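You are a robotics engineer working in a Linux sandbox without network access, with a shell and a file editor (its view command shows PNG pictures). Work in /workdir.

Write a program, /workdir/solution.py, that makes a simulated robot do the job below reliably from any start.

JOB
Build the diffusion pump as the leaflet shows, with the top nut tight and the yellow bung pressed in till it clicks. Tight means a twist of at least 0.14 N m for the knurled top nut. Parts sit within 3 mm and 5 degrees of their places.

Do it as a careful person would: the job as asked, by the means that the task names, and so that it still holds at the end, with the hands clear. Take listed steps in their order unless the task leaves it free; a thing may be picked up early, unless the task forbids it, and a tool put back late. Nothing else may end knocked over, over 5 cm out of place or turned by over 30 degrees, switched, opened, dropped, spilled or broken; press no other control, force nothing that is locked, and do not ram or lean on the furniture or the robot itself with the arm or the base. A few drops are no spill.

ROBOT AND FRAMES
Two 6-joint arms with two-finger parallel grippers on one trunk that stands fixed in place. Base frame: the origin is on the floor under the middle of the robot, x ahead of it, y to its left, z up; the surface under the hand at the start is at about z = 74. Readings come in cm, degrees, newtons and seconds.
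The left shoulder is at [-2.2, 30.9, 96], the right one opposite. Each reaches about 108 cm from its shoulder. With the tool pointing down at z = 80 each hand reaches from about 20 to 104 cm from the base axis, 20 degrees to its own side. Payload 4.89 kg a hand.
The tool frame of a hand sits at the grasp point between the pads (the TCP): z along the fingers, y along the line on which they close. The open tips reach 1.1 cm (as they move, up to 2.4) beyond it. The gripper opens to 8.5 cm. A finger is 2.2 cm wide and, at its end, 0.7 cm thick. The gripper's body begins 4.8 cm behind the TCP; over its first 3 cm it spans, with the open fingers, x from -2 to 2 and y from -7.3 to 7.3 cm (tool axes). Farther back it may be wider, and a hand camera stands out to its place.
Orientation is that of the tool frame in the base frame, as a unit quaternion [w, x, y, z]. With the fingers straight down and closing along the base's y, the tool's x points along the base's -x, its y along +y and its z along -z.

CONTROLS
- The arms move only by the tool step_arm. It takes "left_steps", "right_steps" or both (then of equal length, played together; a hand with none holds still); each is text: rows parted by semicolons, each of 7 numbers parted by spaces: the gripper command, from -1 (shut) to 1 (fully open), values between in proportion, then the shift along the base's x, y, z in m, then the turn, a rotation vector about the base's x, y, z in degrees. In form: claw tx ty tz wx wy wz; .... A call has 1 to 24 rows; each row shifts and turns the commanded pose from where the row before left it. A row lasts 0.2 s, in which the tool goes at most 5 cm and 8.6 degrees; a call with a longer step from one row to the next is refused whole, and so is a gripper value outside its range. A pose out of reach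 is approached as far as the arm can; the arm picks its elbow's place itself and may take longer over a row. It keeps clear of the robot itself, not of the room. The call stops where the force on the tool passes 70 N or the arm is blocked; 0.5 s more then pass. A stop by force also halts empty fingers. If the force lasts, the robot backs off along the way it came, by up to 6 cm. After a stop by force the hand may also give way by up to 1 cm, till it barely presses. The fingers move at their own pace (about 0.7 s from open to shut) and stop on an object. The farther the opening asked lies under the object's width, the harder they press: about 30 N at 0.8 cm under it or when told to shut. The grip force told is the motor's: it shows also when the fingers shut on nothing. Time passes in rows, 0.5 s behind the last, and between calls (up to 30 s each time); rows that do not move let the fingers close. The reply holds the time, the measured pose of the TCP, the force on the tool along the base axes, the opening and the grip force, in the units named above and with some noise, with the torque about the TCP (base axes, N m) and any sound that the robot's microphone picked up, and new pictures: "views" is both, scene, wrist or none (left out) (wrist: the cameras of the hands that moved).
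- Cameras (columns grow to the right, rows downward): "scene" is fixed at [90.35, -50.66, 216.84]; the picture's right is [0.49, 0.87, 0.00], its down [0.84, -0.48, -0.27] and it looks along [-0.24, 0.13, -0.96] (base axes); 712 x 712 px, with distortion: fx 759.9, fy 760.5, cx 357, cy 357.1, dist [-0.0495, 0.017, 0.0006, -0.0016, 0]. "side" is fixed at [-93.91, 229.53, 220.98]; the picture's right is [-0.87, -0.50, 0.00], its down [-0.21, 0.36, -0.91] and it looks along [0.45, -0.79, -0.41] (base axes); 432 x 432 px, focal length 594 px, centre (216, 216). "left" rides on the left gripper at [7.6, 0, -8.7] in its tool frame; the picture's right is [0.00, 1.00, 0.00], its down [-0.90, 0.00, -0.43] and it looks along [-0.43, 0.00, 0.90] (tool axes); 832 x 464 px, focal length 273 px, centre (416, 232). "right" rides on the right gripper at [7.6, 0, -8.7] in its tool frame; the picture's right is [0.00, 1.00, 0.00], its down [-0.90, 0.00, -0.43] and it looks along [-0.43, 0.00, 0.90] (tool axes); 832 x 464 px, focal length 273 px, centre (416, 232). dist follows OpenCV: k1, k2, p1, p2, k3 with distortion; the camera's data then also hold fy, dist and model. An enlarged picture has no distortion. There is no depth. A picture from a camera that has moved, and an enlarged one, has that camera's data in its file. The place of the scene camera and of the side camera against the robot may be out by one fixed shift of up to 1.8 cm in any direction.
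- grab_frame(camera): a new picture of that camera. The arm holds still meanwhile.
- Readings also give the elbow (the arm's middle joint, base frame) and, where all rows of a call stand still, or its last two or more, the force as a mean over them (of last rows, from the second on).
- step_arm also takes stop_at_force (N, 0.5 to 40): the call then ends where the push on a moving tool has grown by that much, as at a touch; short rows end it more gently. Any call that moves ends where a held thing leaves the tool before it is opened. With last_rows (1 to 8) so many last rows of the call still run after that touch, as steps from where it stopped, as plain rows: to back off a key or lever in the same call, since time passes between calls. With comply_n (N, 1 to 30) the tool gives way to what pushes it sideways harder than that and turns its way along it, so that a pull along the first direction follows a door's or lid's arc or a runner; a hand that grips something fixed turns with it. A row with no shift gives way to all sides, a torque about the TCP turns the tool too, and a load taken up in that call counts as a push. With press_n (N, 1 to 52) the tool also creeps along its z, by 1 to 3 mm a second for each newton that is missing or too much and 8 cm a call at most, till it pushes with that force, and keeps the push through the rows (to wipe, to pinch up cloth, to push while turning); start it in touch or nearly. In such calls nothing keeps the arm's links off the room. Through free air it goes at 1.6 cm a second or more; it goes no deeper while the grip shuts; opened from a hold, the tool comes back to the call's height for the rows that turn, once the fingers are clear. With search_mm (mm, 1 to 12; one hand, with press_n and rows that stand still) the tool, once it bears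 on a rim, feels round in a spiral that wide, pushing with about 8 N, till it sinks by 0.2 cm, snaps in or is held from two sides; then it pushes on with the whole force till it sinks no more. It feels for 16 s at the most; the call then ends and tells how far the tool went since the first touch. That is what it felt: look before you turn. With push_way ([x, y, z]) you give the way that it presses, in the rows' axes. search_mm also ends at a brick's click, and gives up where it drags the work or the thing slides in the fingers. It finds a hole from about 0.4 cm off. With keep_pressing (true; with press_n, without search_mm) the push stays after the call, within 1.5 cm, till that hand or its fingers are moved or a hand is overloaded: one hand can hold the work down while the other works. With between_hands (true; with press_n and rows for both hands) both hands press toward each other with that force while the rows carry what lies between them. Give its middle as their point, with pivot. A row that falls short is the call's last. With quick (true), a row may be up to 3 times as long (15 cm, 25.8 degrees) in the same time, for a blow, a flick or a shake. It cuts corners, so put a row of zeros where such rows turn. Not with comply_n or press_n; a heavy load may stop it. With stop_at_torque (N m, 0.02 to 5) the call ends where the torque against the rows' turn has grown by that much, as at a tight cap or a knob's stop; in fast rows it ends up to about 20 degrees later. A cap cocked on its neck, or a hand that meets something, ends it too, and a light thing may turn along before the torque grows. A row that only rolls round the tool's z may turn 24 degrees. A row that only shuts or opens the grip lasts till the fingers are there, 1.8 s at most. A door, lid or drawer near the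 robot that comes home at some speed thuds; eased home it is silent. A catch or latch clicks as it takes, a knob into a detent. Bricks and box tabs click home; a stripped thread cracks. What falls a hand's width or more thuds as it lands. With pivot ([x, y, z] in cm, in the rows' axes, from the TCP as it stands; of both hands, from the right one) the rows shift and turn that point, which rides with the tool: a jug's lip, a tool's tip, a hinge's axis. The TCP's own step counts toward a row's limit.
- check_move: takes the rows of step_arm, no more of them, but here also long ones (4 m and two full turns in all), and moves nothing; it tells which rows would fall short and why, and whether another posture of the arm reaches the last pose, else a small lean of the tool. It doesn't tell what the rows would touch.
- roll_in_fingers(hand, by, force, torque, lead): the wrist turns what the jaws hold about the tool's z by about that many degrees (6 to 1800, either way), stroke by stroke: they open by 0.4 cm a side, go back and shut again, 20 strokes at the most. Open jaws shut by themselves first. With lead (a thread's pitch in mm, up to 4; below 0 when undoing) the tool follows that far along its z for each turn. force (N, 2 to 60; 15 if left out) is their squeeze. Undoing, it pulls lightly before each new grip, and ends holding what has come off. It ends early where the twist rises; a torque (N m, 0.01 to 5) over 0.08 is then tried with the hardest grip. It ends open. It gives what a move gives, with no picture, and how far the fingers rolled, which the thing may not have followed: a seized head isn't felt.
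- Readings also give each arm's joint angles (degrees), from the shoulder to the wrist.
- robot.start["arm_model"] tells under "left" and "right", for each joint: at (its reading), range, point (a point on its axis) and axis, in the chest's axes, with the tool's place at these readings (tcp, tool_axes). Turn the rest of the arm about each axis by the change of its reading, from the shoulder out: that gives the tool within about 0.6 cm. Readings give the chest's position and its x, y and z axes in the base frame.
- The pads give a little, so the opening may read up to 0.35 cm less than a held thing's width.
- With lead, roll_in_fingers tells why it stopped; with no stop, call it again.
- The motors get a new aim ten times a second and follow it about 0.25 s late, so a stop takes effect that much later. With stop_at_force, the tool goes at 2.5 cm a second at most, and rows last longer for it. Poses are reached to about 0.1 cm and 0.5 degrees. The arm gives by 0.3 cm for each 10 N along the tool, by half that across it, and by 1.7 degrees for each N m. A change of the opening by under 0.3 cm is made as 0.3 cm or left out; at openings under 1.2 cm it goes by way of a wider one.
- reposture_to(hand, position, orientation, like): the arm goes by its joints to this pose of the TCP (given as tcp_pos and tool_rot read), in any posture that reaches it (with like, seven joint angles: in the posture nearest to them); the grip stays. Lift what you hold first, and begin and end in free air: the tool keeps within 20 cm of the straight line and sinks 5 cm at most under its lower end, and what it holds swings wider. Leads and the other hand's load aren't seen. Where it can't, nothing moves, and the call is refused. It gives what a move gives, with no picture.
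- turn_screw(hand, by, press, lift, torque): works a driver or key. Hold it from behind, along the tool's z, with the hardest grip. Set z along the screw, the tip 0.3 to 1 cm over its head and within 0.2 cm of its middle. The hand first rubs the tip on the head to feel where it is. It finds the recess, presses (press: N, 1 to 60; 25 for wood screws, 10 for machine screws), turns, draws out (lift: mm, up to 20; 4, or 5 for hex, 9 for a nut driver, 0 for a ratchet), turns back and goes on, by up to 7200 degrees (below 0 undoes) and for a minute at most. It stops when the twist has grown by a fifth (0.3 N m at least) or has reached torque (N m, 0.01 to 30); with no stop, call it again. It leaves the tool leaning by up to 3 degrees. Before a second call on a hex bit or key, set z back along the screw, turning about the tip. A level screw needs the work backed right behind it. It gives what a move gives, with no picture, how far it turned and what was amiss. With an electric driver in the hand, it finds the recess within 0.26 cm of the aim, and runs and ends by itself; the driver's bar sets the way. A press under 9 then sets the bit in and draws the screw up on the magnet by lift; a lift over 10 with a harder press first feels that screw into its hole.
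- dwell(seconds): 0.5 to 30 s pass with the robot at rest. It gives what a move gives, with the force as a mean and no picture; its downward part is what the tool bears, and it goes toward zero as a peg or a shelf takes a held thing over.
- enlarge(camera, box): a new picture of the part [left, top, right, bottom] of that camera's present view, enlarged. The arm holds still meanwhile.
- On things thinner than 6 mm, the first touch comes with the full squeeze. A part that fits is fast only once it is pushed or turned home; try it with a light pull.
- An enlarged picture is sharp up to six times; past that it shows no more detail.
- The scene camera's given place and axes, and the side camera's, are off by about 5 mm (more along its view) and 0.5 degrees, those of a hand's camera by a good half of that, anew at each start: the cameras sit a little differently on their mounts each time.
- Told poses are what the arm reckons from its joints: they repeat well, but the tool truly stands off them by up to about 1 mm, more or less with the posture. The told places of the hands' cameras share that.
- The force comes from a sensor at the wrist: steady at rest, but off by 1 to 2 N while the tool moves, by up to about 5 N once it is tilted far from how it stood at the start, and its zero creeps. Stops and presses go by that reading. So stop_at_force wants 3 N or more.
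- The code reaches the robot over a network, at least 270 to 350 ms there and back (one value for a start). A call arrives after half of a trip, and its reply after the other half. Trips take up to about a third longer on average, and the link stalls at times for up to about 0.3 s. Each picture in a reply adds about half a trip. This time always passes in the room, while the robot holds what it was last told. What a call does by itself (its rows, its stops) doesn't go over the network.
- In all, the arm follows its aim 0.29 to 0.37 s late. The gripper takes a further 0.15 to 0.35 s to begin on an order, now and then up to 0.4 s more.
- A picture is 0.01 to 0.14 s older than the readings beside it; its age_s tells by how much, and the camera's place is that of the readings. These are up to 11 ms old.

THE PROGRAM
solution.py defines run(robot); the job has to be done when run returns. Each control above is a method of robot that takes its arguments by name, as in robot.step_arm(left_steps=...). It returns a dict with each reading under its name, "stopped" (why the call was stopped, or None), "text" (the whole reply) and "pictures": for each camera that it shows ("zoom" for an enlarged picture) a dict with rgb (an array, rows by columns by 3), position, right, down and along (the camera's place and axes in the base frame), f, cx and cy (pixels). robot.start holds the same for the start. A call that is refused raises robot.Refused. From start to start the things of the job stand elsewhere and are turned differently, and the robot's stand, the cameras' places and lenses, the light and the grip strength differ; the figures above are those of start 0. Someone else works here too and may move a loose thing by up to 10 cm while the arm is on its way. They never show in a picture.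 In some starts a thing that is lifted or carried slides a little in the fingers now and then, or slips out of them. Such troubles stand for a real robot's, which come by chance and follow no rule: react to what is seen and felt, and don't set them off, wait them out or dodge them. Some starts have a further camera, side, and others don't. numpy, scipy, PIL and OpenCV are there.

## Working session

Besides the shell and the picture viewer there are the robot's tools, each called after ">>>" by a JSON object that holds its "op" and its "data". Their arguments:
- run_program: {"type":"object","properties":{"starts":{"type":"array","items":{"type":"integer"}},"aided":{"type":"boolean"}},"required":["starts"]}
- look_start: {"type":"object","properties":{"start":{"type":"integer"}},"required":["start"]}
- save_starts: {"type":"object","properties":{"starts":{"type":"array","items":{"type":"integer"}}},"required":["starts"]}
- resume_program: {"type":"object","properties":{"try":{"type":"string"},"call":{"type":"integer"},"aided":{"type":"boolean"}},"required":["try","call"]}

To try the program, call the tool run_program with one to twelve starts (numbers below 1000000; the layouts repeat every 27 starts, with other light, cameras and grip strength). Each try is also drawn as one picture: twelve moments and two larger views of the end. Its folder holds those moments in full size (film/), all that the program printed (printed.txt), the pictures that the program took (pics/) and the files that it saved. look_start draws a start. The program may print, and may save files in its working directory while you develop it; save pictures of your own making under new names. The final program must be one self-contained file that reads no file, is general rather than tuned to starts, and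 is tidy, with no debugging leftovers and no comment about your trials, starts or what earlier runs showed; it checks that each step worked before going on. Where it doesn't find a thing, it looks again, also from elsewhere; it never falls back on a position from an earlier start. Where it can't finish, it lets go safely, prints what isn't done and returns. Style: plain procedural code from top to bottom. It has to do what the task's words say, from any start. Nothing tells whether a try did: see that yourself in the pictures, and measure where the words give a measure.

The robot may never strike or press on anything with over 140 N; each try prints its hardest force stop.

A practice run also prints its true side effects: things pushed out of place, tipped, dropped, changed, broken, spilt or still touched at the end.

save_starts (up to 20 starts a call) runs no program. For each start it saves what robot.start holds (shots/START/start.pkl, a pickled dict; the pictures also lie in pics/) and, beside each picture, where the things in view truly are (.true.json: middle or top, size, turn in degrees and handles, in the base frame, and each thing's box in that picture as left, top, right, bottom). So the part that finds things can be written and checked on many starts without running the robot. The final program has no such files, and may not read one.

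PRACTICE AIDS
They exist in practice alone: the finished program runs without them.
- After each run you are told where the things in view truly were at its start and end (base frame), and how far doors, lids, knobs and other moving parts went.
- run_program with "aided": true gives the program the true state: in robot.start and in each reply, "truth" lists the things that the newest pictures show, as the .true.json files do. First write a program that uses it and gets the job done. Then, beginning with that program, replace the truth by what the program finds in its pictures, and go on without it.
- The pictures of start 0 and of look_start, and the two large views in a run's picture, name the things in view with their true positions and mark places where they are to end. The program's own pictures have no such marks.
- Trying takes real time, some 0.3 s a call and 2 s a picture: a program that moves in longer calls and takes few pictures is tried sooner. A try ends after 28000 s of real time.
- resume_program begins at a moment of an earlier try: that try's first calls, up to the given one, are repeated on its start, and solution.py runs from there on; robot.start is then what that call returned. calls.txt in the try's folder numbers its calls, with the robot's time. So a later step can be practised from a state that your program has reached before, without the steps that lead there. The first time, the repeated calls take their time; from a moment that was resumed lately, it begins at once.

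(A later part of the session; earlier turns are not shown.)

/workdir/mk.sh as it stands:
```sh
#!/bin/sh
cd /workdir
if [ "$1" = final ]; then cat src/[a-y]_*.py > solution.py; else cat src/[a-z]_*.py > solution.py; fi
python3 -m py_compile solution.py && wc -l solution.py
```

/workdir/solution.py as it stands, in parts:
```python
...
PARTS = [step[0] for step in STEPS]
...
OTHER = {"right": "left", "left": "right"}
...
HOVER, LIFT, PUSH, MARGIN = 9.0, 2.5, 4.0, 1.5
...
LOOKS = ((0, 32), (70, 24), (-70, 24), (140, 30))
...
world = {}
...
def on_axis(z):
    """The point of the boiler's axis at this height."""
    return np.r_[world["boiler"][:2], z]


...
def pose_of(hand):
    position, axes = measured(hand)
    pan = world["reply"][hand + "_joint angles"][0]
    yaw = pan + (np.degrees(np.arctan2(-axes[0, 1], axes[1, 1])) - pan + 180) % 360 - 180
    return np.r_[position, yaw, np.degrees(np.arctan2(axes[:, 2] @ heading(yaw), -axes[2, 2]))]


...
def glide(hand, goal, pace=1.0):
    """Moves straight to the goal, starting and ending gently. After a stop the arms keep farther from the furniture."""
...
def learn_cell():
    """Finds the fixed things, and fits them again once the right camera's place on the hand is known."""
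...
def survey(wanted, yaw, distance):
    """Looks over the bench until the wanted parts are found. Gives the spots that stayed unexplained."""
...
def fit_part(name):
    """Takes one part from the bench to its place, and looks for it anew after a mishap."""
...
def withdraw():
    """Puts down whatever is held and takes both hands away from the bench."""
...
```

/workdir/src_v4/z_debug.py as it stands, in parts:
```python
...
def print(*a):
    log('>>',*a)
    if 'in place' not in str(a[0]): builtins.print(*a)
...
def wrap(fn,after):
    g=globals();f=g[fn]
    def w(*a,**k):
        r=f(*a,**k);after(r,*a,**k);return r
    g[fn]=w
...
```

```bash
cd /workdir; ./mk.sh; cat >> solution.py <<'EOF'

def _run(robot):
    world.update({"robot": robot, "reply": robot.start, "built": [], "loose": {}, "last seen": {}, "failed grips": [],
                  "held": dict.fromkeys(OTHER), "claw": dict.fromkeys(OTHER, 1.0),
                  "mount": dict.fromkeys(OTHER, np.zeros(6)), "margin": MARGIN})
    try:
        p=pose_of('right');p[2]=116;glide('right',p)
        learn_cell()
        world['built']=PARTS[:5]
        world['last seen']['small chimney']=on_axis(80)
        survey(PARTS[5:], *LOOKS[0])
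        for name in PARTS[5:7]:
            fit_part(name);world['built'].append(name);print(name+': in place')
    except Trouble as t: print('Stopped',t)
    withdraw()
wrap('choose_push',lambda r,n,p:log('>> push',n,r,tr(n)))
EOF
```

```text
1820 solution.py
```

>>> {"op": "resume_program", "data": {"try": "025_start606", "call": 172, "aided": true}}

```text
start 606: the program ran to its end; ended at 619 s after 135 calls; force stops 0; side effects: none; picture: runs/028_start606/film.png
truly, at the start (base frame, cm): splash plate middle [66.1, -14.6, 74.4], turned -77.0 degrees; large chimney middle [60.5, -24.0, 75.2], turned 28.0 degrees; large jet skirt middle [71.8, -45.8, 74.7], turned 169.0 degrees; medium chimney middle [56.0, -17.0, 75.1], turned 66.0 degrees; medium jet skirt middle [51.7, -42.9, 74.7], turned 0.0 degrees; small chimney middle [66.2, -41.7, 75.0], turned 128.0 degrees; small jet skirt middle [56.8, -31.1, 74.7], turned -94.0 degrees; copper cold cap middle [91.9, -66.3, 74.8], turned 13.0 degrees; pump barrel middle [76.9, 7.9, 80.2], turned 179.0 degrees; knurled top nut middle [56.5, -58.8, 74.6], turned -129.0 degrees; inlet bung middle [87.9, -53.0, 75.2], turned 83.0 degrees
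truly, at the end (base frame, cm): splash plate middle [71.6, -31.0, 77.8], turned -70.0 degrees; large chimney middle [71.6, -31.0, 79.5], turned 33.0 degrees; large jet skirt middle [71.6, -31.0, 80.5], turned -134.0 degrees; medium chimney middle [71.6, -31.0, 82.4], turned 70.0 degrees; medium jet skirt middle [71.7, -31.0, 83.3], turned 0.0 degrees; small chimney middle [71.6, -31.0, 85.1], turned -79.0 degrees; small jet skirt middle [71.6, -30.9, 85.9], turned -94.0 degrees; copper cold cap middle [91.9, -66.3, 74.8], turned 13.0 degrees; pump barrel middle [76.9, 7.9, 80.2], turned 179.0 degrees; knurled top nut middle [56.5, -58.8, 74.6], turned -129.0 degrees; inlet bung middle [87.9, -53.0, 75.2], turned 83.0 degrees; cap middle [11.7, -64.5, 92.7], turned -171.0 degrees
small skirt: the fingers shut to 0.0 cm, which is not its width
built 7 t 619.1 views 38 real 135
```

```bash
cd /workdir; cat runs/028_start606/log.txt | cut -c1-260
```

```text
[4 350] borders [ 29.65 -95.     0.3 ] 0.97
[6 355] borders [ 82.27 -26.83  18.3 ] 1.0
[17 377] mount [ 0.32  0.3   0.11 -0.1   0.16  0.11] [ 71.63 -30.94  74.  ] [0.68 0.61 0.62 0.59 0.65] v8 boiler:0.68 boiler:0.62 boiler:0.62
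[17 377] boiler [ 71.63 -30.94 -90.  ]
[17 377] borders [ 29.8  -94.15   0.  ] 0.97
[17 377] borders [ 82.77 -26.23  17.9 ] 1.0
[18 382] look [ 71.65 -30.97 106.06   0.11   0.11] True
[20 382]   recognise right [76.86  7.9  80.2 ] barrel v10 barrel:0.81 [76.85  7.93 80.2 ] [0. 0. 1.] TRUE [76.9, 7.9, 80.2] 0
[21 382]   recognise right [ 86.67 -52.87  75.2 ] bung v11 bung:0.82 cold cap:0.41 top nut:0.34 [ 88.03 -53.04  75.2 ] [0. 0. 1.] TRUE [87.9, -53.0, 75.2] 0
[22 382]   recognise right [ 92.05 -66.3   75.2 ] cold cap v12 cold cap:0.87 small skirt:0.37 small chimney:0.16 [ 92.15 -66.46  74.8 ] [0. 0. 1.] TRUE [91.9, -66.3, 74.8] 0
[23 382]   recognise right [ 56.43 -31.04  75.2 ] small skirt v13 small skirt:0.88 small chimney:0.62 cold cap:0.38 [ 56.83 -31.09  74.75] [0. 0. 1.] TRUE [56.8, -31.1, 74.7] 0
[24 382]   recognise right [ 56.59 -58.82  75.2 ] top nut v14 top nut:0.85 small chimney:0.37 bung:0.25 [ 56.58 -58.87  74.6 ] [0. 0. 1.] TRUE [56.5, -58.8, 74.6] 0
[25 382]   recognise right [ 68.93 -38.94  75.2 ] small chimney v15 small chimney:0.69 top nut:0.28 small chimney:0.21 [ 69.37 -38.65  74.84] [-0.01 -1.   -0.  ] TRUE [69.3, -38.6, 74.9] 90
[25 382] grip small chimney (inf, None, None, None)
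[25 382] >> push small chimney (np.float64(255.0), array([ 67.94, -35.78,  77.35, -15.  ,  40.  ])) TRUE [69.3, -38.6, 74.9] 90
[33 412] look [ 69.33 -38.66 106.03  -0.11   0.  ] True
[35 412]   recognise right [ 69.02 -39.66  75.2 ] small chimney v17 small chimney:0.88 top nut:0.22 small chimney:0.18 [ 69.38 -39.43  74.84] [ 0.05 -1.   -0.  ] TRUE [69.3, -39.4, 74.9] 90
[35 412] grip small chimney (np.float64(487.460108615989), 'right', array([ 68.93, -39.51,  76.78,  10.61,  15.  ]), np.float64(3.3))
[35 412] grip small chimney (np.float64(487.460108615989), 'right', array([ 68.93, -39.51,  76.78,  10.61,  15.  ]), np.float64(3.3))
[39 418]   recognise right [ 69.38 -39.43  74.84] small chimney v19 small chimney:0.85 top nut:0.24 cold cap:0.24 [ 69.39 -39.4   74.84] [ 0.06 -1.    0.  ] TRUE [69.3, -39.4, 74.9] 90
[43 429]   shut right small chimney [ 68.9  -39.55  76.78  10.77  15.24] 1.99 (array([0.09, 1.  , 2.  ]), array([ 0., -1., -0.]))
[47 438]   held small chimney [-0.22  1.07 -0.69] tilt -84.5 v20 small chimney:0.42 small chimney:0.54 small chimney:0.56 mid [ 63.03 -42.99  86.22] TRUE [62.8, -43.2, 86.5] 90 gap 1.99
[49 441]   held small chimney [-0.21  1.01 -0.69] tilt -35.1 v21 small chimney:0.62 small chimney:0.61 small chimney:0.51 mid [ 62.8  -43.15  82.3 ] TRUE [62.6, -43.3, 82.5] 90 gap 1.99
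[52 446]     step_arm stopped in row 16 (right hand): FORCE [] [62.65, -43.27, 76.88] [0.1, -0.6, 0.3] [0.1, 0.02, 0.02] 1.99
[54 454] >> set down right [ 62.66 -43.3   85.88  29.91  -0.03]
[54 454] grip small chimney (np.float64(85.32052629278586), 'right', array([ 63.33, -44.08,  76.81, -60.2 , -30.  ]), np.float64(4.2))
[54 454] grip small chimney (np.float64(85.32052629278586), 'right', array([ 63.33, -44.08,  76.81, -60.2 , -30.  ]), np.float64(4.2))
[60 465]   recognise right [ 62.8  -43.15  74.84] small chimney v23 small chimney:0.75 small chimney:0.24 top nut:0.19 [ 62.44 -43.41  74.84] [ 0.51 -0.86  0.  ] TRUE [62.4, -43.4, 74.9] 90
[64 476]   shut right small chimney [ 63.06 -44.37  76.86 -59.56 -29.79] 1.78 (array([0.85, 0.  , 2.83]), array([-0.87, -0.  , -0.5 ]))
[70 491]   held small chimney [ 0.97  0.09 -0.27] tilt 60.8 v24 small chimney:0.59 small chimney:0.79 small chimney:0.78 mid [ 57.01 -39.61  83.77] TRUE [57.1, -39.8, 83.8] 13 gap 1.78
[72 494]   held small chimney [ 0.95  0.08 -0.27] tilt 60.8 v25 small chimney:0.69 small chimney:0.75 small chimney:0.79 mid [ 62.82 -43.22  82.72] TRUE [62.9, -43.3, 82.7] 12 gap 1.78
[75 499]     step_arm stopped in row 16 (right hand): FORCE [] [61.39, -42.42, 76.69] [0.6, -1.2, -0.2] [0.06, -0.05, 0.13] 1.78
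[77 507] >> set down right [ 55.6  -39.08  82.72 -29.61  47.87]
[77 507] grip small chimney (np.float64(0.0), 'right', array([ 62.8 , -43.15,  76.94,   0.  ,   0.  ]), np.float64(4.2))
[77 507] grip small chimney (np.float64(0.0), 'right', array([ 62.8 , -43.15,  76.94,   0.  ,   0.  ]), np.float64(4.2))
[81 511]   recognise right [ 62.8  -43.15  75.  ] small chimney v27 small chimney:0.77 small skirt:0.3 top nut:0.27 [ 62.68 -43.09  75.  ] [0. 0. 1.] TRUE [62.6, -43.1, 75.0] 0
[85 523]   shut right small chimney [ 62.66 -43.1   76.84   0.46  -0.  ] 1.75 (array([-0.02,  0.  ,  2.85]), array([-0., -0., -1.]))
[89 530]   held small chimney [ 0.02  0.03 -0.09] tilt 0.0 v28 small chimney:0.6 small chimney:0.66 small chimney:0.65 mid [ 71.68 -30.84  91.8 ] TRUE [71.7, -30.9, 91.8] 0 gap 1.75
[93 540]   lowered small chimney [ 71.65 -30.97  84.09] 84.1 [-0.9, -0.7, 3.7]
[97 547]   seat small chimney 0.0 0.78 v29  TRUE [71.6, -31.0, 85.1] 0
[97 547] >> small chimney: in place
[97 547] grip small skirt (np.float64(0.0), 'right', array([ 56.83, -31.09,  76.52,   0.  ,   0.  ]), np.float64(5.4))
[97 547] grip small skirt (np.float64(0.0), 'right', array([ 56.83, -31.09,  76.52,   0.  ,   0.  ]), np.float64(5.4))
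[101 552]   recognise right [ 56.83 -31.09  74.75] small skirt v31 small skirt:0.9 cold cap:0.45 top nut:0.25 [ 56.8  -31.04  74.75] [0. 0. 1.] TRUE [56.8, -31.1, 74.7] 0
[108 567]   recognise right [ 56.8  -31.04  74.75] None v32 small skirt:0.03 top nut:0.02 small skirt:0.02
[108 567] >> small skirt: the fingers shut to 0.0 cm, which is not its width
[109 570] look [ 56.83 -31.1  106.06  -0.23  -0.23] True
[111 570]   recognise right [ 59.41 -37.59  75.2 ] small skirt v34 small skirt:0.88 cold cap:0.36 top nut:0.27 [ 59.6  -37.74  74.75] [0. 0. 1.] TRUE [59.5, -37.7, 74.7] 0
[111 570] grip small skirt (np.float64(0.0), 'right', array([ 59.6 , -37.74,  76.52,   0.  ,   0.  ]), np.float64(5.4))
[111 570] grip small skirt (np.float64(0.0), 'right', array([ 59.6 , -37.74,  76.52,   0.  ,   0.  ]), np.float64(5.4))
[115 576]   recognise right [ 59.6  -37.74  74.75] small skirt v36 small skirt:0.88 cold cap:0.43 top nut:0.26 [ 59.58 -37.71  74.75] [0. 0. 1.] TRUE [59.5, -37.7, 74.7] 0
[119 586]   shut right small skirt [ 59.6  -37.72  76.63   0.34   0.46] 3.01 (array([0.04, 0.  , 2.57]), array([-0.01, -0.  , -1.  ]))
[125 596]   held small skirt [0.04 0.02 0.05] tilt 0.5 v37 small skirt:0.84 small skirt:0.91 small skirt:0.92 mid [ 71.6  -30.88  91.49] TRUE [71.6, -30.9, 91.5] 0 gap 3.01
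[129 607]   lowered small skirt [ 71.64 -30.93  85.22] 85.2 [-0.4, -1.1, 4.0]
[133 614]   seat small skirt 0.05 0.82 v38  TRUE [71.6, -30.9, 85.9] 0
[133 614] >> small skirt: in place
```

```bash
cd /workdir; ./mk.sh
```

```text
1820 solution.py
```

>>> {"op": "run_program", "data": {"starts": [101,303,33,2001,2002,2003,2004,2005,2006,2007,2008,2009], "aided": true}}

```text
start 101: the program ran to its end; ended at 818 s after 317 calls; force stops 0; side effects: none; picture: runs/029_start101/film.png
truly, at the start (base frame, cm): splash plate middle [59.0, -19.0, 74.4], turned -132.0 degrees; large chimney middle [59.0, -1.3, 75.2], turned 143.0 degrees; large jet skirt middle [57.1, -46.4, 74.7], turned 2.0 degrees; medium chimney middle [77.0, -32.9, 75.1], turned 110.0 degrees; medium jet skirt middle [57.3, -30.4, 74.7], turned -87.0 degrees; small chimney middle [75.6, -0.2, 75.0], turned -9.0 degrees; small jet skirt middle [54.9, -64.4, 74.7], turned -130.0 degrees; copper cold cap middle [76.3, -41.6, 74.8], turned -29.0 degrees; pump barrel middle [71.0, -10.2, 80.2], turned -70.0 degrees; knurled top nut middle [90.8, -60.3, 74.6], turned -30.0 degrees; inlet bung middle [66.5, -69.4, 75.2], turned -79.0 degrees
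truly, at the end (base frame, cm): splash plate middle [66.6, -30.9, 77.8], turned -141.0 degrees; large chimney middle [66.7, -31.0, 79.5], turned 146.0 degrees; large jet skirt middle [66.7, -31.0, 80.5], turned 2.0 degrees; medium chimney middle [66.7, -31.0, 82.4], turned 95.0 degrees; medium jet skirt middle [66.6, -31.0, 83.3], turned -87.0 degrees; small chimney middle [66.6, -31.0, 85.1], turned -18.0 degrees; small jet skirt middle [66.6, -31.0, 85.9], turned -123.0 degrees; copper cold cap middle [66.6, -31.0, 87.5], turned -29.0 degrees; pump barrel middle [66.6, -31.0, 83.6], turned -70.0 degrees; knurled top nut middle [66.6, -31.0, 87.3], turned -27.0 degrees; inlet bung middle [66.6, -31.0, 90.3], turned -79.0 degrees
built 11 t 817.4 views 74 real 503

start 303: the program ran to its end; ended at 945 s after 377 calls; force stops 0; side effects: none; picture: runs/029_start303/film.png
truly, at the start (base frame, cm): splash plate middle [48.2, -15.7, 74.4], turned 131.0 degrees; large chimney middle [61.3, 5.4, 75.2], turned -90.0 degrees; large jet skirt middle [46.0, -54.2, 74.7], turned -143.0 degrees; medium chimney middle [73.3, -42.1, 75.1], turned 99.0 degrees; medium jet skirt middle [76.0, -53.1, 74.7], turned -34.0 degrees; small chimney middle [56.8, -43.2, 75.0], turned 24.0 degrees; small jet skirt middle [92.4, -54.8, 74.7], turned 83.0 degrees; copper cold cap middle [68.3, -42.9, 74.8], turned -2.0 degrees; pump barrel middle [55.0, -24.6, 80.2], turned -8.0 degrees; knurled top nut middle [80.8, -58.9, 74.6], turned 1.0 degrees; inlet bung middle [63.8, -54.0, 75.2], turned -8.0 degrees; cap middle [6.7, -64.5, 92.7], turned -171.0 degrees
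truly, at the end (base frame, cm): splash plate middle [66.7, -31.0, 77.8], turned 136.0 degrees; large chimney middle [66.6, -30.9, 79.5], turned -89.0 degrees; large jet skirt middle [66.6, -30.9, 80.5], turned 105.0 degrees; medium chimney middle [66.7, -31.0, 82.4], turned 99.0 degrees; medium jet skirt middle [66.7, -30.9, 83.3], turned -36.0 degrees; small chimney middle [66.7, -31.0, 85.1], turned 24.0 degrees; copper cold cap middle [66.6, -31.0, 87.5], turned 51.0 degrees; pump barrel middle [66.6, -31.0, 83.6], turned -8.0 degrees; knurled top nut middle [66.6, -31.0, 87.3], turned -30.0 degrees; inlet bung middle [66.6, -31.0, 90.3], turned -8.0 degrees
large skirt: the fingers shut to 0.0 cm, which is not its width
large skirt: the large skirt slipped out of the fingers
medium skirt: the medium skirt slipped out of the fingers
built 11 t 944.9 views 93 real 573

start 33: the program ran to its end; ended at 857 s after 346 calls; force stops 0; side effects: none; picture: runs/029_start33/film.png
truly, at the start (base frame, cm): splash plate middle [48.2, -15.7, 74.4], turned 131.0 degrees; large chimney middle [61.3, 5.4, 75.2], turned -90.0 degrees; large jet skirt middle [46.0, -54.2, 74.7], turned -143.0 degrees; medium chimney middle [73.3, -42.1, 75.1], turned 99.0 degrees; medium jet skirt middle [76.0, -53.1, 74.7], turned -34.0 degrees; small chimney middle [56.8, -43.2, 75.0], turned 24.0 degrees; small jet skirt middle [92.4, -54.8, 74.7], turned 83.0 degrees; copper cold cap middle [68.3, -42.9, 74.8], turned -2.0 degrees; pump barrel middle [55.0, -24.6, 80.2], turned -8.0 degrees; knurled top nut middle [80.8, -58.9, 74.6], turned 1.0 degrees; inlet bung middle [63.8, -54.0, 75.2], turned -8.0 degrees
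truly, at the end (base frame, cm): splash plate middle [66.6, -31.0, 77.8], turned 134.0 degrees; large chimney middle [66.6, -31.0, 79.5], turned -89.0 degrees; large jet skirt middle [66.7, -31.0, 80.5], turned 169.0 degrees; medium chimney middle [66.6, -31.0, 82.4], turned 100.0 degrees; medium jet skirt middle [66.7, -31.0, 83.3], turned -117.0 degrees; small chimney middle [66.6, -30.9, 85.1], turned 24.0 degrees; copper cold cap middle [66.7, -30.9, 87.5], turned 51.0 degrees; pump barrel middle [66.7, -31.0, 83.6], turned -9.0 degrees; knurled top nut middle [66.6, -31.0, 87.3], turned -31.0 degrees; inlet bung middle [66.7, -31.0, 90.3], turned -8.0 degrees
medium skirt: the fingers shut to 0.0 cm, which is not its width
medium skirt: the medium skirt slipped out of the fingers
built 11 t 857.0 views 88 real 513

start 2001: the program ran to its end; ended at 868 s after 352 calls; force stops 0; side effects: none; picture: runs/029_start2001/film.png
truly, at the start (base frame, cm): splash plate middle [76.6, 8.9, 74.4], turned -168.0 degrees; large chimney middle [80.1, -13.9, 75.2], turned -26.0 degrees; large jet skirt middle [85.2, -35.9, 74.7], turned 144.0 degrees; medium chimney middle [66.9, -19.5, 75.1], turned -105.0 degrees; medium jet skirt middle [72.6, -59.0, 74.7], turned -168.0 degrees; small chimney middle [69.4, -7.2, 75.0], turned 28.0 degrees; small jet skirt middle [71.6, -66.5, 74.7], turned 177.0 degrees; copper cold cap middle [86.8, -69.8, 74.8], turned -90.0 degrees; pump barrel middle [65.2, -39.9, 80.2], turned 121.0 degrees; knurled top nut middle [86.4, -43.3, 74.6], turned -19.0 degrees; inlet bung middle [63.3, -55.5, 75.2], turned -96.0 degrees; cap middle [16.7, -64.5, 92.7], turned -171.0 degrees; lab bottle middle [16.7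, -64.5, 86.6], turned -171.0 degrees; lab beaker middle [4.8, -64.5, 84.5], turned -178.0 degrees
truly, at the end (base frame, cm): splash plate middle [76.7, -31.0, 77.8], turned -162.0 degrees; large chimney middle [76.7, -31.0, 79.5], turned -30.0 degrees; medium chimney middle [76.6, -31.0, 82.4], turned -106.0 degrees; medium jet skirt middle [76.6, -31.0, 83.3], turned -175.0 degrees; small chimney middle [76.6, -31.0, 85.1], turned 29.0 degrees; small jet skirt middle [76.7, -31.0, 85.9], turned 93.0 degrees; copper cold cap middle [76.6, -31.0, 87.5], turned -90.0 degrees; pump barrel middle [76.7, -31.0, 83.6], turned 122.0 degrees; inlet bung middle [76.7, -31.0, 90.3], turned 54.0 degrees; cap middle [16.7, -64.5, 92.7], turned -171.0 degrees
splash plate: the fingers shut to 0.0 cm, which is not its width
built 11 t 867.6 views 88 real 521

start 2002: the program ran to its end; ended at 795 s after 306 calls; force stops 0; side effects: none; picture: runs/029_start2002/film.png
truly, at the start (base frame, cm): splash plate middle [73.9, -11.5, 74.4], turned 129.0 degrees; large chimney middle [80.3, 0.6, 75.2], turned 160.0 degrees; large jet skirt middle [76.3, -59.5, 74.7], turned -142.0 degrees; medium chimney middle [57.7, -37.4, 75.1], turned -93.0 degrees; medium jet skirt middle [79.0, -72.2, 74.7], turned 109.0 degrees; small chimney middle [64.8, -17.2, 75.0], turned 13.0 degrees; small jet skirt middle [66.9, -47.6, 74.7], turned 91.0 degrees; copper cold cap middle [78.6, -44.7, 74.8], turned -114.0 degrees; pump barrel middle [56.6, -5.2, 80.2], turned 107.0 degrees; knurled top nut middle [60.2, -57.0, 74.6], turned -7.0 degrees; inlet bung middle [64.6, -39.2, 75.2], turned 108.0 degrees; lab beaker middle [-0.2, -64.5, 84.5], turned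 -178.0 degrees
truly, at the end (base frame, cm): splash plate middle [71.6, -31.0, 77.8], turned -170.0 degrees; large chimney middle [71.6, -31.0, 79.5], turned 159.0 degrees; large jet skirt middle [71.6, -31.0, 80.5], turned -140.0 degrees; medium chimney middle [71.7, -31.0, 82.4], turned -96.0 degrees; medium jet skirt middle [71.6, -31.0, 83.3], turned 109.0 degrees; small chimney middle [71.6, -30.9, 85.1], turned 13.0 degrees; small jet skirt middle [71.6, -31.0, 85.9], turned 91.0 degrees; copper cold cap middle [71.6, -30.9, 87.5], turned -113.0 degrees; pump barrel middle [71.6, -31.0, 83.6], turned 106.0 degrees; knurled top nut middle [71.6, -31.0, 87.3], turned -53.0 degrees; inlet bung middle [71.6, -31.0, 90.3], turned 101.0 degrees
splash plate: the splash plate slipped out of the fingers
built 11 t 794.6 views 77 real 479

start 2003: the program ran to its end; ended at 914 s after 360 calls; force stops 0; side effects: none; picture: runs/029_start2003/film.png
truly, at the start (base frame, cm): splash plate middle [59.7, -9.1, 74.4], turned -153.0 degrees; large chimney middle [76.8, -17.2, 75.2], turned 128.0 degrees; large jet skirt middle [66.9, -21.5, 74.7], turned 167.0 degrees; medium chimney middle [53.5, -28.0, 75.1], turned -95.0 degrees; medium jet skirt middle [80.9, -57.4, 74.7], turned -78.0 degrees; small chimney middle [83.2, -16.9, 75.0], turned -61.0 degrees; small jet skirt middle [60.5, -43.4, 74.7], turned -138.0 degrees; copper cold cap middle [81.0, -70.6, 74.8], turned -36.0 degrees; pump barrel middle [79.8, -28.8, 80.2], turned -156.0 degrees; knurled top nut middle [73.8, -56.6, 74.6], turned 87.0 degrees; inlet bung middle [81.8, -44.4, 75.2], turned -159.0 degrees
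truly, at the end (base frame, cm): splash plate middle [71.7, -36.0, 77.8], turned -154.0 degrees; large chimney middle [71.6, -36.0, 79.5], turned 129.0 degrees; large jet skirt middle [71.6, -36.0, 80.5], turned -135.0 degrees; medium chimney middle [71.7, -36.0, 82.4], turned -120.0 degrees; medium jet skirt middle [71.6, -36.0, 83.3], turned -78.0 degrees; small chimney middle [71.7, -35.9, 85.1], turned -62.0 degrees; small jet skirt middle [71.6, -36.0, 85.9], turned -137.0 degrees; copper cold cap middle [71.7, -35.9, 87.5], turned -37.0 degrees; pump barrel middle [71.6, -36.0, 83.6], turned -154.0 degrees; knurled top nut middle [71.6, -36.0, 87.3], turned 38.0 degrees; inlet bung middle [71.6, -36.0, 90.3], turned -159.0 degrees
large skirt: the large skirt slipped out of the fingers
large skirt: the large skirt slipped out of the fingers
large skirt: the large skirt slipped out of the fingers
medium chimney: the medium chimney slipped out of the fingers
medium chimney: the medium chimney slipped out of the fingers
built 11 t 913.3 views 91 real 537

start 2004: the program ran to its end; ended at 870 s after 340 calls; force stops 0; side effects: none; picture: runs/029_start2004/film.png
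truly, at the start (base frame, cm): splash plate middle [48.2, -15.7, 74.4], turned 131.0 degrees; large chimney middle [61.3, 5.4, 75.2], turned -90.0 degrees; large jet skirt middle [46.0, -54.2, 74.7], turned -143.0 degrees; medium chimney middle [73.3, -42.1, 75.1], turned 99.0 degrees; medium jet skirt middle [76.0, -53.1, 74.7], turned -34.0 degrees; small chimney middle [56.8, -43.2, 75.0], turned 24.0 degrees; small jet skirt middle [92.4, -54.8, 74.7], turned 83.0 degrees; copper cold cap middle [68.3, -42.9, 74.8], turned -2.0 degrees; pump barrel middle [55.0, -24.6, 80.2], turned -8.0 degrees; knurled top nut middle [80.8, -58.9, 74.6], turned 1.0 degrees; inlet bung middle [63.8, -54.0, 75.2], turned -8.0 degrees; lab bottle middle [6.7, -64.5, 86.6], turned -171.0 degrees
truly, at the end (base frame, cm): splash plate middle [66.6, -31.0, 77.8], turned 136.0 degrees; large chimney middle [66.6, -31.0, 79.5], turned -89.0 degrees; large jet skirt middle [66.7, -31.0, 80.5], turned 178.0 degrees; medium chimney middle [66.6, -30.9, 82.4], turned 100.0 degrees; medium jet skirt middle [66.6, -31.0, 83.3], turned -39.0 degrees; small chimney middle [66.7, -30.9, 85.1], turned 24.0 degrees; copper cold cap middle [66.6, -31.0, 87.5], turned 51.0 degrees; pump barrel middle [66.6, -31.0, 83.6], turned -8.0 degrees; knurled top nut middle [66.6, -31.0, 87.3], turned -40.0 degrees; inlet bung middle [66.6, -31.0, 90.3], turned -8.0 degrees
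top nut: the top nut slipped out of the fingers
top nut: the top nut slipped out of the fingers
built 11 t 870.2 views 84 real 509

start 2005: the program ran to its end; ended at 829 s after 313 calls; force stops 0; side effects: none; picture: runs/029_start2005/film.png
truly, at the start (base frame, cm): splash plate middle [63.3, -13.5, 74.4], turned 99.0 degrees; large chimney middle [87.2, -31.3, 75.2], turned 74.0 degrees; large jet skirt middle [100.3, -62.7, 74.7], turned -104.0 degrees; medium chimney middle [79.8, -17.5, 75.1], turned -80.0 degrees; medium jet skirt middle [59.8, -60.1, 74.7], turned -76.0 degrees; small chimney middle [75.3, 0.2, 75.0], turned 5.0 degrees; small jet skirt middle [84.8, -51.7, 74.7], turned 48.0 degrees; copper cold cap middle [73.1, -48.8, 74.8], turned 132.0 degrees; pump barrel middle [63.1, 5.0, 80.2], turned -105.0 degrees; knurled top nut middle [78.8, -54.2, 74.6], turned 53.0 degrees; inlet bung middle [71.4, -18.7, 75.2], turned -151.0 degrees
truly, at the end (base frame, cm): splash plate middle [76.7, -31.0, 77.8], turned 102.0 degrees; large chimney middle [76.7, -31.0, 79.5], turned 99.0 degrees; large jet skirt middle [76.6, -30.9, 80.5], turned -166.0 degrees; medium chimney middle [76.6, -31.0, 82.4], turned -79.0 degrees; medium jet skirt middle [76.7, -30.9, 83.3], turned -136.0 degrees; small chimney middle [76.6, -31.0, 85.1], turned -1.0 degrees; small jet skirt middle [76.6, -30.9, 85.9], turned 47.0 degrees; copper cold cap middle [76.6, -31.0, 87.5], turned 132.0 degrees; pump barrel middle [76.6, -31.0, 83.6], turned -105.0 degrees; knurled top nut middle [76.6, -31.0, 87.3], turned 21.0 degrees; inlet bung middle [76.6, -31.0, 90.3], turned -151.0 degrees; cap middle [16.7, -64.5, 92.7], turned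 -171.0 degrees
built 11 t 828.7 views 73 real 499

start 2006: the program ran to its end; ended at 1084 s after 455 calls; force stops 0; side effects: none; picture: runs/029_start2006/film.png
truly, at the start (base frame, cm): splash plate middle [89.0, 6.2, 74.4], turned -78.0 degrees; large chimney middle [67.1, 1.0, 75.2], turned -55.0 degrees; large jet skirt middle [75.4, -42.9, 74.7], turned -13.0 degrees; medium chimney middle [80.5, -5.3, 75.1], turned -98.0 degrees; medium jet skirt middle [74.8, -70.8, 74.7], turned -25.0 degrees; small chimney middle [93.7, -19.0, 75.0], turned 47.0 degrees; small jet skirt middle [75.5, -17.9, 74.7], turned 111.0 degrees; copper cold cap middle [89.3, -52.1, 74.8], turned 77.0 degrees; pump barrel middle [82.8, -16.8, 80.2], turned -179.0 degrees; knurled top nut middle [104.2, -56.4, 74.6], turned 32.0 degrees; inlet bung middle [93.8, -69.2, 75.2], turned -81.0 degrees; cap middle [26.7, -64.5, 92.7], turned -171.0 degrees; lab bottle middle [26.7, -64.5, 86.6], turned -171.0 degrees; lab beaker middle [14.7, -64.5, 84.5], turned -178.0 degrees
truly, at the end (base frame, cm): splash plate middle [86.6, -31.0, 77.8], turned -130.0 degrees; large chimney middle [86.6, -31.0, 79.5], turned -58.0 degrees; large jet skirt middle [86.6, -31.0, 80.5], turned -18.0 degrees; medium chimney middle [86.7, -31.0, 82.4], turned -126.0 degrees; medium jet skirt middle [86.6, -31.0, 83.3], turned 54.0 degrees; small chimney middle [86.6, -31.0, 85.1], turned 38.0 degrees; small jet skirt middle [86.6, -31.0, 85.9], turned 119.0 degrees; copper cold cap middle [86.6, -31.0, 87.5], turned 152.0 degrees; pump barrel middle [86.6, -31.0, 83.6], turned -179.0 degrees; inlet bung middle [86.6, -31.0, 90.3], turned -79.0 degrees; cap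 middle [26.7, -64.5, 92.7], turned -171.0 degrees; lab bottle middle [26.7, -64.5, 86.6], turned -171.0 degrees
medium chimney: the medium chimney slipped out of the fingers
small chimney: caught 2.3 cm too high
top nut: the top nut slipped out of the fingers
built 11 t 1083.8 views 106 real 633

start 2007: the program ran to its end; ended at 749 s after 289 calls; force stops 0; side effects: none; picture: runs/029_start2007/film.png
truly, at the start (base frame, cm): splash plate middle [76.8, -30.4, 74.4], turned -2.0 degrees; large chimney middle [49.5, 2.8, 75.2], turned -8.0 degrees; large jet skirt middle [68.2, -68.3, 74.7], turned -118.0 degrees; medium chimney middle [73.0, 7.0, 75.1], turned -17.0 degrees; medium jet skirt middle [64.9, -44.0, 74.7], turned -15.0 degrees; small chimney middle [77.1, -5.2, 75.0], turned 68.0 degrees; small jet skirt middle [75.8, -37.3, 74.7], turned 166.0 degrees; copper cold cap middle [59.9, -60.3, 74.8], turned -24.0 degrees; pump barrel middle [58.7, -17.0, 80.2], turned 58.0 degrees; knurled top nut middle [75.1, -46.3, 74.6], turned -177.0 degrees; inlet bung middle [50.7, -46.1, 75.2], turned 48.0 degrees
truly, at the end (base frame, cm): splash plate middle [66.6, -31.0, 77.8], turned 0.0 degrees; large chimney middle [66.6, -31.0, 79.5], turned 0.0 degrees; large jet skirt middle [66.6, -31.0, 80.5], turned -117.0 degrees; medium chimney middle [66.7, -31.0, 82.4], turned -17.0 degrees; medium jet skirt middle [66.7, -30.9, 83.3], turned -60.0 degrees; small chimney middle [66.6, -31.0, 85.1], turned 70.0 degrees; small jet skirt middle [66.6, -30.9, 85.9], turned 165.0 degrees; copper cold cap middle [66.6, -31.0, 87.5], turned -24.0 degrees; pump barrel middle [66.6, -31.0, 83.6], turned 58.0 degrees; knurled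 top nut middle [66.6, -31.0, 87.3], turned 148.0 degrees; inlet bung middle [66.6, -31.0, 90.3], turned 49.0 degrees
splash plate: the fingers shut to 0.0 cm, which is not its width
built 11 t 749.2 views 72 real 469

start 2008: the program ran to its end; ended at 941 s after 365 calls; force stops 0; side effects: none; picture: runs/029_start2008/film.png
truly, at the start (base frame, cm): splash plate middle [60.0, -9.6, 74.4], turned 77.0 degrees; large chimney middle [85.0, -1.4, 75.2], turned -34.0 degrees; large jet skirt middle [79.5, -73.2, 74.7], turned 120.0 degrees; medium chimney middle [84.9, -12.4, 75.1], turned -157.0 degrees; medium jet skirt middle [61.1, -31.6, 74.7], turned -146.0 degrees; small chimney middle [65.3, -23.6, 75.0], turned 96.0 degrees; small jet skirt middle [71.4, -15.9, 74.7], turned 78.0 degrees; copper cold cap middle [65.0, -46.6, 74.8], turned -155.0 degrees; pump barrel middle [96.3, 1.6, 80.2], turned -132.0 degrees; knurled top nut middle [75.1, -64.8, 74.6], turned 76.0 degrees; inlet bung middle [97.3, -63.2, 75.2], turned 7.0 degrees; cap middle [16.7, -64.5, 92.7], turned -171.0 degrees; lab bottle middle [16.7, -64.5, 86.6], turned -171.0 degrees
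truly, at the end (base frame, cm): splash plate middle [76.6, -31.0, 77.8], turned 70.0 degrees; large chimney middle [76.6, -31.0, 79.5], turned -39.0 degrees; large jet skirt middle [76.6, -31.0, 80.5], turned 149.0 degrees; medium chimney middle [76.6, -31.0, 82.4], turned -128.0 degrees; medium jet skirt middle [76.6, -31.0, 83.3], turned -147.0 degrees; small chimney middle [76.6, -30.9, 85.1], turned 96.0 degrees; small jet skirt middle [76.6, -31.0, 85.9], turned 78.0 degrees; copper cold cap middle [76.7, -31.0, 87.5], turned -155.0 degrees; pump barrel middle [76.6, -31.0, 83.6], turned -148.0 degrees; knurled top nut middle [76.6, -31.0, 87.3], turned 21.0 degrees; inlet bung middle [76.6, -31.0, 90.3], turned 89.0 degrees; cap middle [16.7, -64.5, 92.7], turned -171.0 degrees
large skirt: there is no clear way for the arm
built 11 t 941.0 views 86 real 568

start 2009: the program ran to its end; ended at 784 s after 293 calls; force stops 0; side effects: none; picture: runs/029_start2009/film.png
truly, at the start (base frame, cm): splash plate middle [59.3, -10.6, 74.4], turned 150.0 degrees; large chimney middle [69.5, -10.4, 75.2], turned -140.0 degrees; large jet skirt middle [76.6, -56.8, 74.7], turned 133.0 degrees; medium chimney middle [66.9, -18.2, 75.1], turned 171.0 degrees; medium jet skirt middle [53.9, -56.9, 74.7], turned 176.0 degrees; small chimney middle [55.3, -20.0, 75.0], turned 13.0 degrees; small jet skirt middle [72.2, -16.8, 74.7], turned -45.0 degrees; copper cold cap middle [53.5, -29.6, 74.8], turned 129.0 degrees; pump barrel middle [87.0, -1.7, 80.2], turned -75.0 degrees; knurled top nut middle [67.3, -66.0, 74.6], turned 19.0 degrees; inlet bung middle [67.5, -58.7, 75.2], turned 14.0 degrees
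truly, at the end (base frame, cm): splash plate middle [66.6, -31.0, 77.8], turned 150.0 degrees; large chimney middle [66.7, -30.9, 79.5], turned -148.0 degrees; large jet skirt middle [66.6, -31.0, 80.5], turned 137.0 degrees; medium chimney middle [66.6, -31.0, 82.4], turned 180.0 degrees; medium jet skirt middle [66.7, -30.9, 83.3], turned 175.0 degrees; small chimney middle [66.7, -31.0, 85.1], turned -1.0 degrees; small jet skirt middle [66.6, -31.0, 85.9], turned -45.0 degrees; copper cold cap middle [66.6, -31.0, 87.5], turned 130.0 degrees; pump barrel middle [66.6, -31.0, 83.6], turned -60.0 degrees; knurled top nut middle [66.6, -31.0, 87.3], turned -49.0 degrees; inlet bung middle [66.6, -31.0, 90.3], turned 14.0 degrees
built 11 t 784.0 views 71 real 475
```

```bash
cd /workdir; grep -n -E ">>|held|shut|step_arm" runs/029_start2003/log.txt | sed -n 8,52p | cut -c1-230; echo ------; grep -n -B6 -A14 "no clear way" runs/029_start2008/log.txt | cut -c1-230
```

```text
39:[85 168]     step_arm stopped in row 6 (right hand): the held thing left the tool ['heard: thud'] [70.46, -32.51, 94.43] [0.0, 0.4, 0.0] [-0.05, -0.01, 0.01] 0.89
40:[85 170] >> large skirt: the large skirt slipped out of the fingers
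46:[96 191]   shut right large skirt [ 69.05 -27.42  76.39 -75.37   0.15] 4.68 (array([-0.02, -0.  ,  2.42]), array([-0.,  0., -1.]))
47:[98 197]     step_arm stopped in row 4 (right hand): the held thing left the tool [] [69.08, -27.39, 87.91] [0.5, 0.4, 0.6] [-0.06, 0.08, -0.01] 1.6
48:[98 198] >> large skirt: the large skirt slipped out of the fingers
54:[109 222]   shut right large skirt [ 69.6  -27.58  76.26 -75.46   0.11] 4.63 (array([0.03, 0.  , 2.23]), array([-0.,  0., -1.]))
55:[110 222]     step_arm stopped in row 22 (right hand): the held thing left the tool [] [69.66, -27.56, 81.45] [0.4, 0.1, 0.5] [-0.01, 0.07, -0.03] 3.55
56:[110 227] >> large skirt: the large skirt slipped out of the fingers
63:[122 251]   shut right large skirt [ 69.35 -27.27  76.33 -74.79   0.18] 4.6 (array([-0.03,  0.  ,  2.32]), array([-0.,  0., -1.]))
64:[128 267]   held large skirt [ 0.03 -0.02 -0.08] tilt 0.1 v44 large skirt:0.78 large skirt:0.93 large skirt:0.93 mid [ 71.56 -36.04  91.6 ] TRUE [71.6, -36.0, 91.5] 0 gap 4.6
67:[136 287] >> large skirt: in place
71:[144 304]   shut right medium chimney [ 53.48 -28.07  77.12   0.     0.11] 2.59 (array([-0.04,  0.  ,  3.12]), array([-0.,  0., -1.]))
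72:[146 306]     step_arm stopped in row 6 (right hand): the held thing left the tool [] [53.48, -28.06, 88.55] [0.3, 0.2, 0.4] [-0.03, 0.05, 0.0] 0.0
73:[146 308] >> medium chimney: the medium chimney slipped out of the fingers
80:[158 331]   shut right medium chimney [ 54.47 -22.78  76.87  80.63 -14.78] 2.59 (array([ 1.33, -0.  ,  2.07]), array([-0.97,  0.  , -0.26]))
81:[162 339]   held medium chimney [ 1.41 -0.04 -1.17] tilt 74.8 v53 medium chimney:0.66 medium chimney:0.85 medium chimney:0.85 mid [ 58.   -36.56  84.19] TRUE [58.0, -36.4, 84.2] 28 gap 2.59
82:[164 342]   held medium chimney [ 1.4  -0.02 -1.17] tilt 74.8 v54 medium chimney:0.87 medium chimney:0.86 medium chimney:0.87 mid [ 59.66 -29.99  83.03] TRUE [59.7, -29.9, 83.0] 28 gap 2.59
83:[167 347]     step_arm stopped in row 13 (right hand): FORCE [] [59.41, -30.95, 76.96] [1.9, 0.6, 1.6] [-0.11, 0.16, 0.14] 2.59
84:[169 355] >> set down right [ 57.63 -37.31  83.04  74.91  46.7 ]
88:[177 373]   shut right medium chimney [ 59.47 -30.54  77.15   0.11  -0.34] 2.59 (array([-0.01,  0.  ,  3.14]), array([ 0.01, -0.  , -1.  ]))
89:[178 373]     step_arm stopped in row 6 (right hand): the held thing left the tool [] [59.5, -30.53, 79.61] [1.2, 0.1, 0.8] [-0.02, 0.19, 0.0] 0.0
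90:[178 375] >> medium chimney: the medium chimney slipped out of the fingers
96:[189 396]   shut right medium chimney [ 59.48 -30.41  77.04   0.11  -0.11] 2.59 (array([-0.01, -0.  ,  3.05]), array([-0.,  0., -1.]))
97:[193 403]   held medium chimney [ 0.05 -0.04 -0.17] tilt -0.3 v61 medium chimney:0.63 medium chimney:0.77 medium chimney:0.77 mid [ 71.53 -36.09  92.02] TRUE [71.6, -36.1, 91.9] 1 gap 2.59
98:[197 413]     step_arm stopped in row 8 (right hand): FORCE [] [71.67, -35.96, 84.38] [1.1, 0.5, 1.2] [-0.06, 0.13, 0.04] 2.59
101:[201 422] >> medium chimney: in place
105:[209 439]   shut right medium skirt [ 80.93 -57.41  76.53   0.11  -0.  ] 3.72 (array([0.01, 0.  , 2.54]), array([ 0., -0., -1.]))
106:[214 448]   held medium skirt [-0.01 -0.04  0.1 ] tilt -0.0 v65 medium skirt:0.86 medium skirt:0.9 medium skirt:0.9 mid [ 71.63 -36.1   91.57] TRUE [71.6, -36.1, 91.6] 0 gap 3.72
107:[218 459]     step_arm stopped in row 8 (right hand): FORCE [] [71.58, -35.97, 85.15] [0.8, -0.2, 1.9] [-0.02, 0.12, 0.03] 3.72
110:[222 468] >> medium skirt: in place
114:[231 487]   shut right small chimney [ 83.25 -16.95  76.93   0.     0.  ] 1.76 (array([0.06, 0.  , 2.93]), array([ 0.,  0., -1.]))
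115:[237 498]   held small chimney [ 0.11 -0.08 -0.12] tilt 0.2 v69 small chimney:0.58 small chimney:0.72 small chimney:0.71 mid [ 71.62 -36.02  91.88] TRUE [71.7, -36.0, 91.8] 1 gap 1.76
116:[241 507]     step_arm stopped in row 8 (right hand): FORCE [] [71.71, -35.92, 87.01] [0.5, 0.5, 1.7] [-0.06, 0.1, 0.03] 1.76
119:[245 516] >> small chimney: in place
123:[253 532]   shut right small skirt [ 60.54 -43.39  76.54   0.     0.  ] 2.92 (array([-0.01,  0.  ,  2.55]), array([ 0.,  0., -1.]))
124:[259 542]   held small skirt [-0.03 -0.03  0.03] tilt -0.0 v73 small skirt:0.84 small skirt:0.89 small skirt:0.9 mid [ 71.57 -36.08  91.57] TRUE [71.6, -36.1, 91.6] 0 gap 2.92
125:[263 551]     step_arm stopped in row 7 (right hand): FORCE [] [71.57, -35.98, 87.74] [0.9, 0.2, 1.7] [-0.02, 0.12, -0.01] 2.92
128:[267 560] >> small skirt: in place
132:[275 577]   shut right top nut [ 73.82 -56.61  76.68   0.     0.  ] 2.21 (array([-0.02, -0.  ,  2.67]), array([ 0.,  0., -1.]))
133:[279 585]   held top nut [-0.05 -0.04  0.05] tilt -0.0 v77 top nut:0.75 top nut:0.79 top nut:0.8 mid [ 71.66 -36.08  91.4 ] TRUE [71.6, -36.1, 91.4] 0 gap 2.21
134:[281 587]     step_arm stopped in row 13 (right hand): FORCE [] [71.55, -35.95, 89.98] [0.9, 0.3, 0.9] [-0.02, 0.1, 0.0] 2.21
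138:[290 764] >> top nut: in place
142:[298 782]   shut right cold cap [ 80.96 -70.68  76.56   0.23  -0.46] 3.29 (array([-0.02,  0.  ,  2.52]), array([-0., -0., -1.]))
143:[304 794]   held cold cap [-0.05 -0.05 -0.02] tilt 0.1 v81 cold cap:0.74 cold cap:0.77 cold cap:0.77 mid [ 71.64 -36.05  91.76] TRUE [71.6, -36.0, 91.7] 1 gap 3.29
144:[307 800]     step_arm stopped in row 7 (right hand): FORCE [] [71.6, -35.91, 89.2] [1.4, -0.2, 0.8] [0.01, 0.14, 0.01] 3.29
------
38-[78 151]   seat large chimney 0.1 0.7 v33  TRUE [76.6, -31.0, 79.5] 0
39-[78 151] >> large chimney: in place
40-[78 151] grip large skirt (np.float64(46.567556263639275), 'right', array([ 79.49, -73.4 ,  76.31,   0.  ,   0.  ]), np.float64(7.1))
41-[78 151] grip large skirt (np.float64(46.567556263639275), 'right', array([ 79.49, -73.4 ,  76.31,   0.  ,   0.  ]), np.float64(7.1))
42-[84 162]   recognise right [ 79.49 -73.4   74.75] large skirt v35 large skirt:0.82 top nut:0.28 small chimney:0.28 [ 79.38 -73.24  74.75] [0. 0. 1.] TRUE [79.5, -73.2, 74.7] 0
43-[88 174]   shut right large skirt [ 79.36 -73.25  76.26  -0.     0.23] 4.67 (array([-0.  ,  0.  ,  2.25]), array([-0.,  0., -1.]))
44:[90 179] >> large skirt: there is no clear way for the arm
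45-[94 190]   held large skirt [-0.02  0.02 -0.06] tilt 0.1 v36 large skirt:0.83 large skirt:0.94 large skirt:0.94 mid [ 76.37 -48.86  86.24] TRUE [76.5, -48.8, 86.2] 0 gap 4.67
46-[96 193]   held large skirt [ 0.01  0.02 -0.06] tilt 0.1 v37 large skirt:0.9 large skirt:0.96 large skirt:0.96 mid [ 76.26 -48.89  82.3 ] TRUE [76.4, -48.8, 82.3] 0 gap 4.67
47-[99 198]     step_arm stopped in row 14 (right hand): FORCE [] [76.4, -48.96, 76.28] [-0.5, 0.6, 2.1] [-0.1, -0.09, 0.0] 4.67
48-[101 206] >> set down right [ 76.37 -48.98  85.25  29.91  -0.08]
49-[101 206] grip large skirt (np.float64(0.0), 'right', array([ 76.35, -48.9 ,  76.31,   0.  ,   0.  ]), np.float64(7.1))
50-[101 206] grip large skirt (np.float64(0.0), 'right', array([ 76.35, -48.9 ,  76.31,   0.  ,   0.  ]), np.float64(7.1))
51-[105 210]   recognise right [ 65.14 -27.49  75.2 ] None v39 small chimney:0.14 cold cap:0.13 top nut:0.1
52-[106 210]   recognise right [ 76.35 -48.9   74.75] large skirt v40 large skirt:0.83 top nut:0.27 small chimney:0.27 [ 76.42 -48.95  74.75] [0. 0. 1.] TRUE [76.5, -48.9, 74.7] 0
53-[110 223]   shut right large skirt [ 76.44 -48.93  76.28   0.23   0.  ] 4.67 (array([ 0.01, -0.  ,  2.27]), array([-0.,  0., -1.]))
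54-[116 238]   held large skirt [ 0.08  0.02 -0.04] tilt 0.0 v41 large skirt:0.93 large skirt:0.93 large skirt:0.93 mid [ 76.45 -31.03  91.51] TRUE [76.6, -31.0, 91.5] 0 gap 4.67
55-[120 251]   lowered large skirt [ 76.56 -31.06  80.98] 81.23 [0.0, 0.4, 0.1]
56-[124 257]   seat large skirt 0.05 0.79 v42  TRUE [76.6, -31.0, 80.5] 0
57-[124 257] >> large skirt: in place
58-[124 257] grip medium chimney (np.float64(3.0), 'right', array([ 84.79, -12.43,  77.1 , -30.  ,   0.  ]), np.float64(5.0))
```

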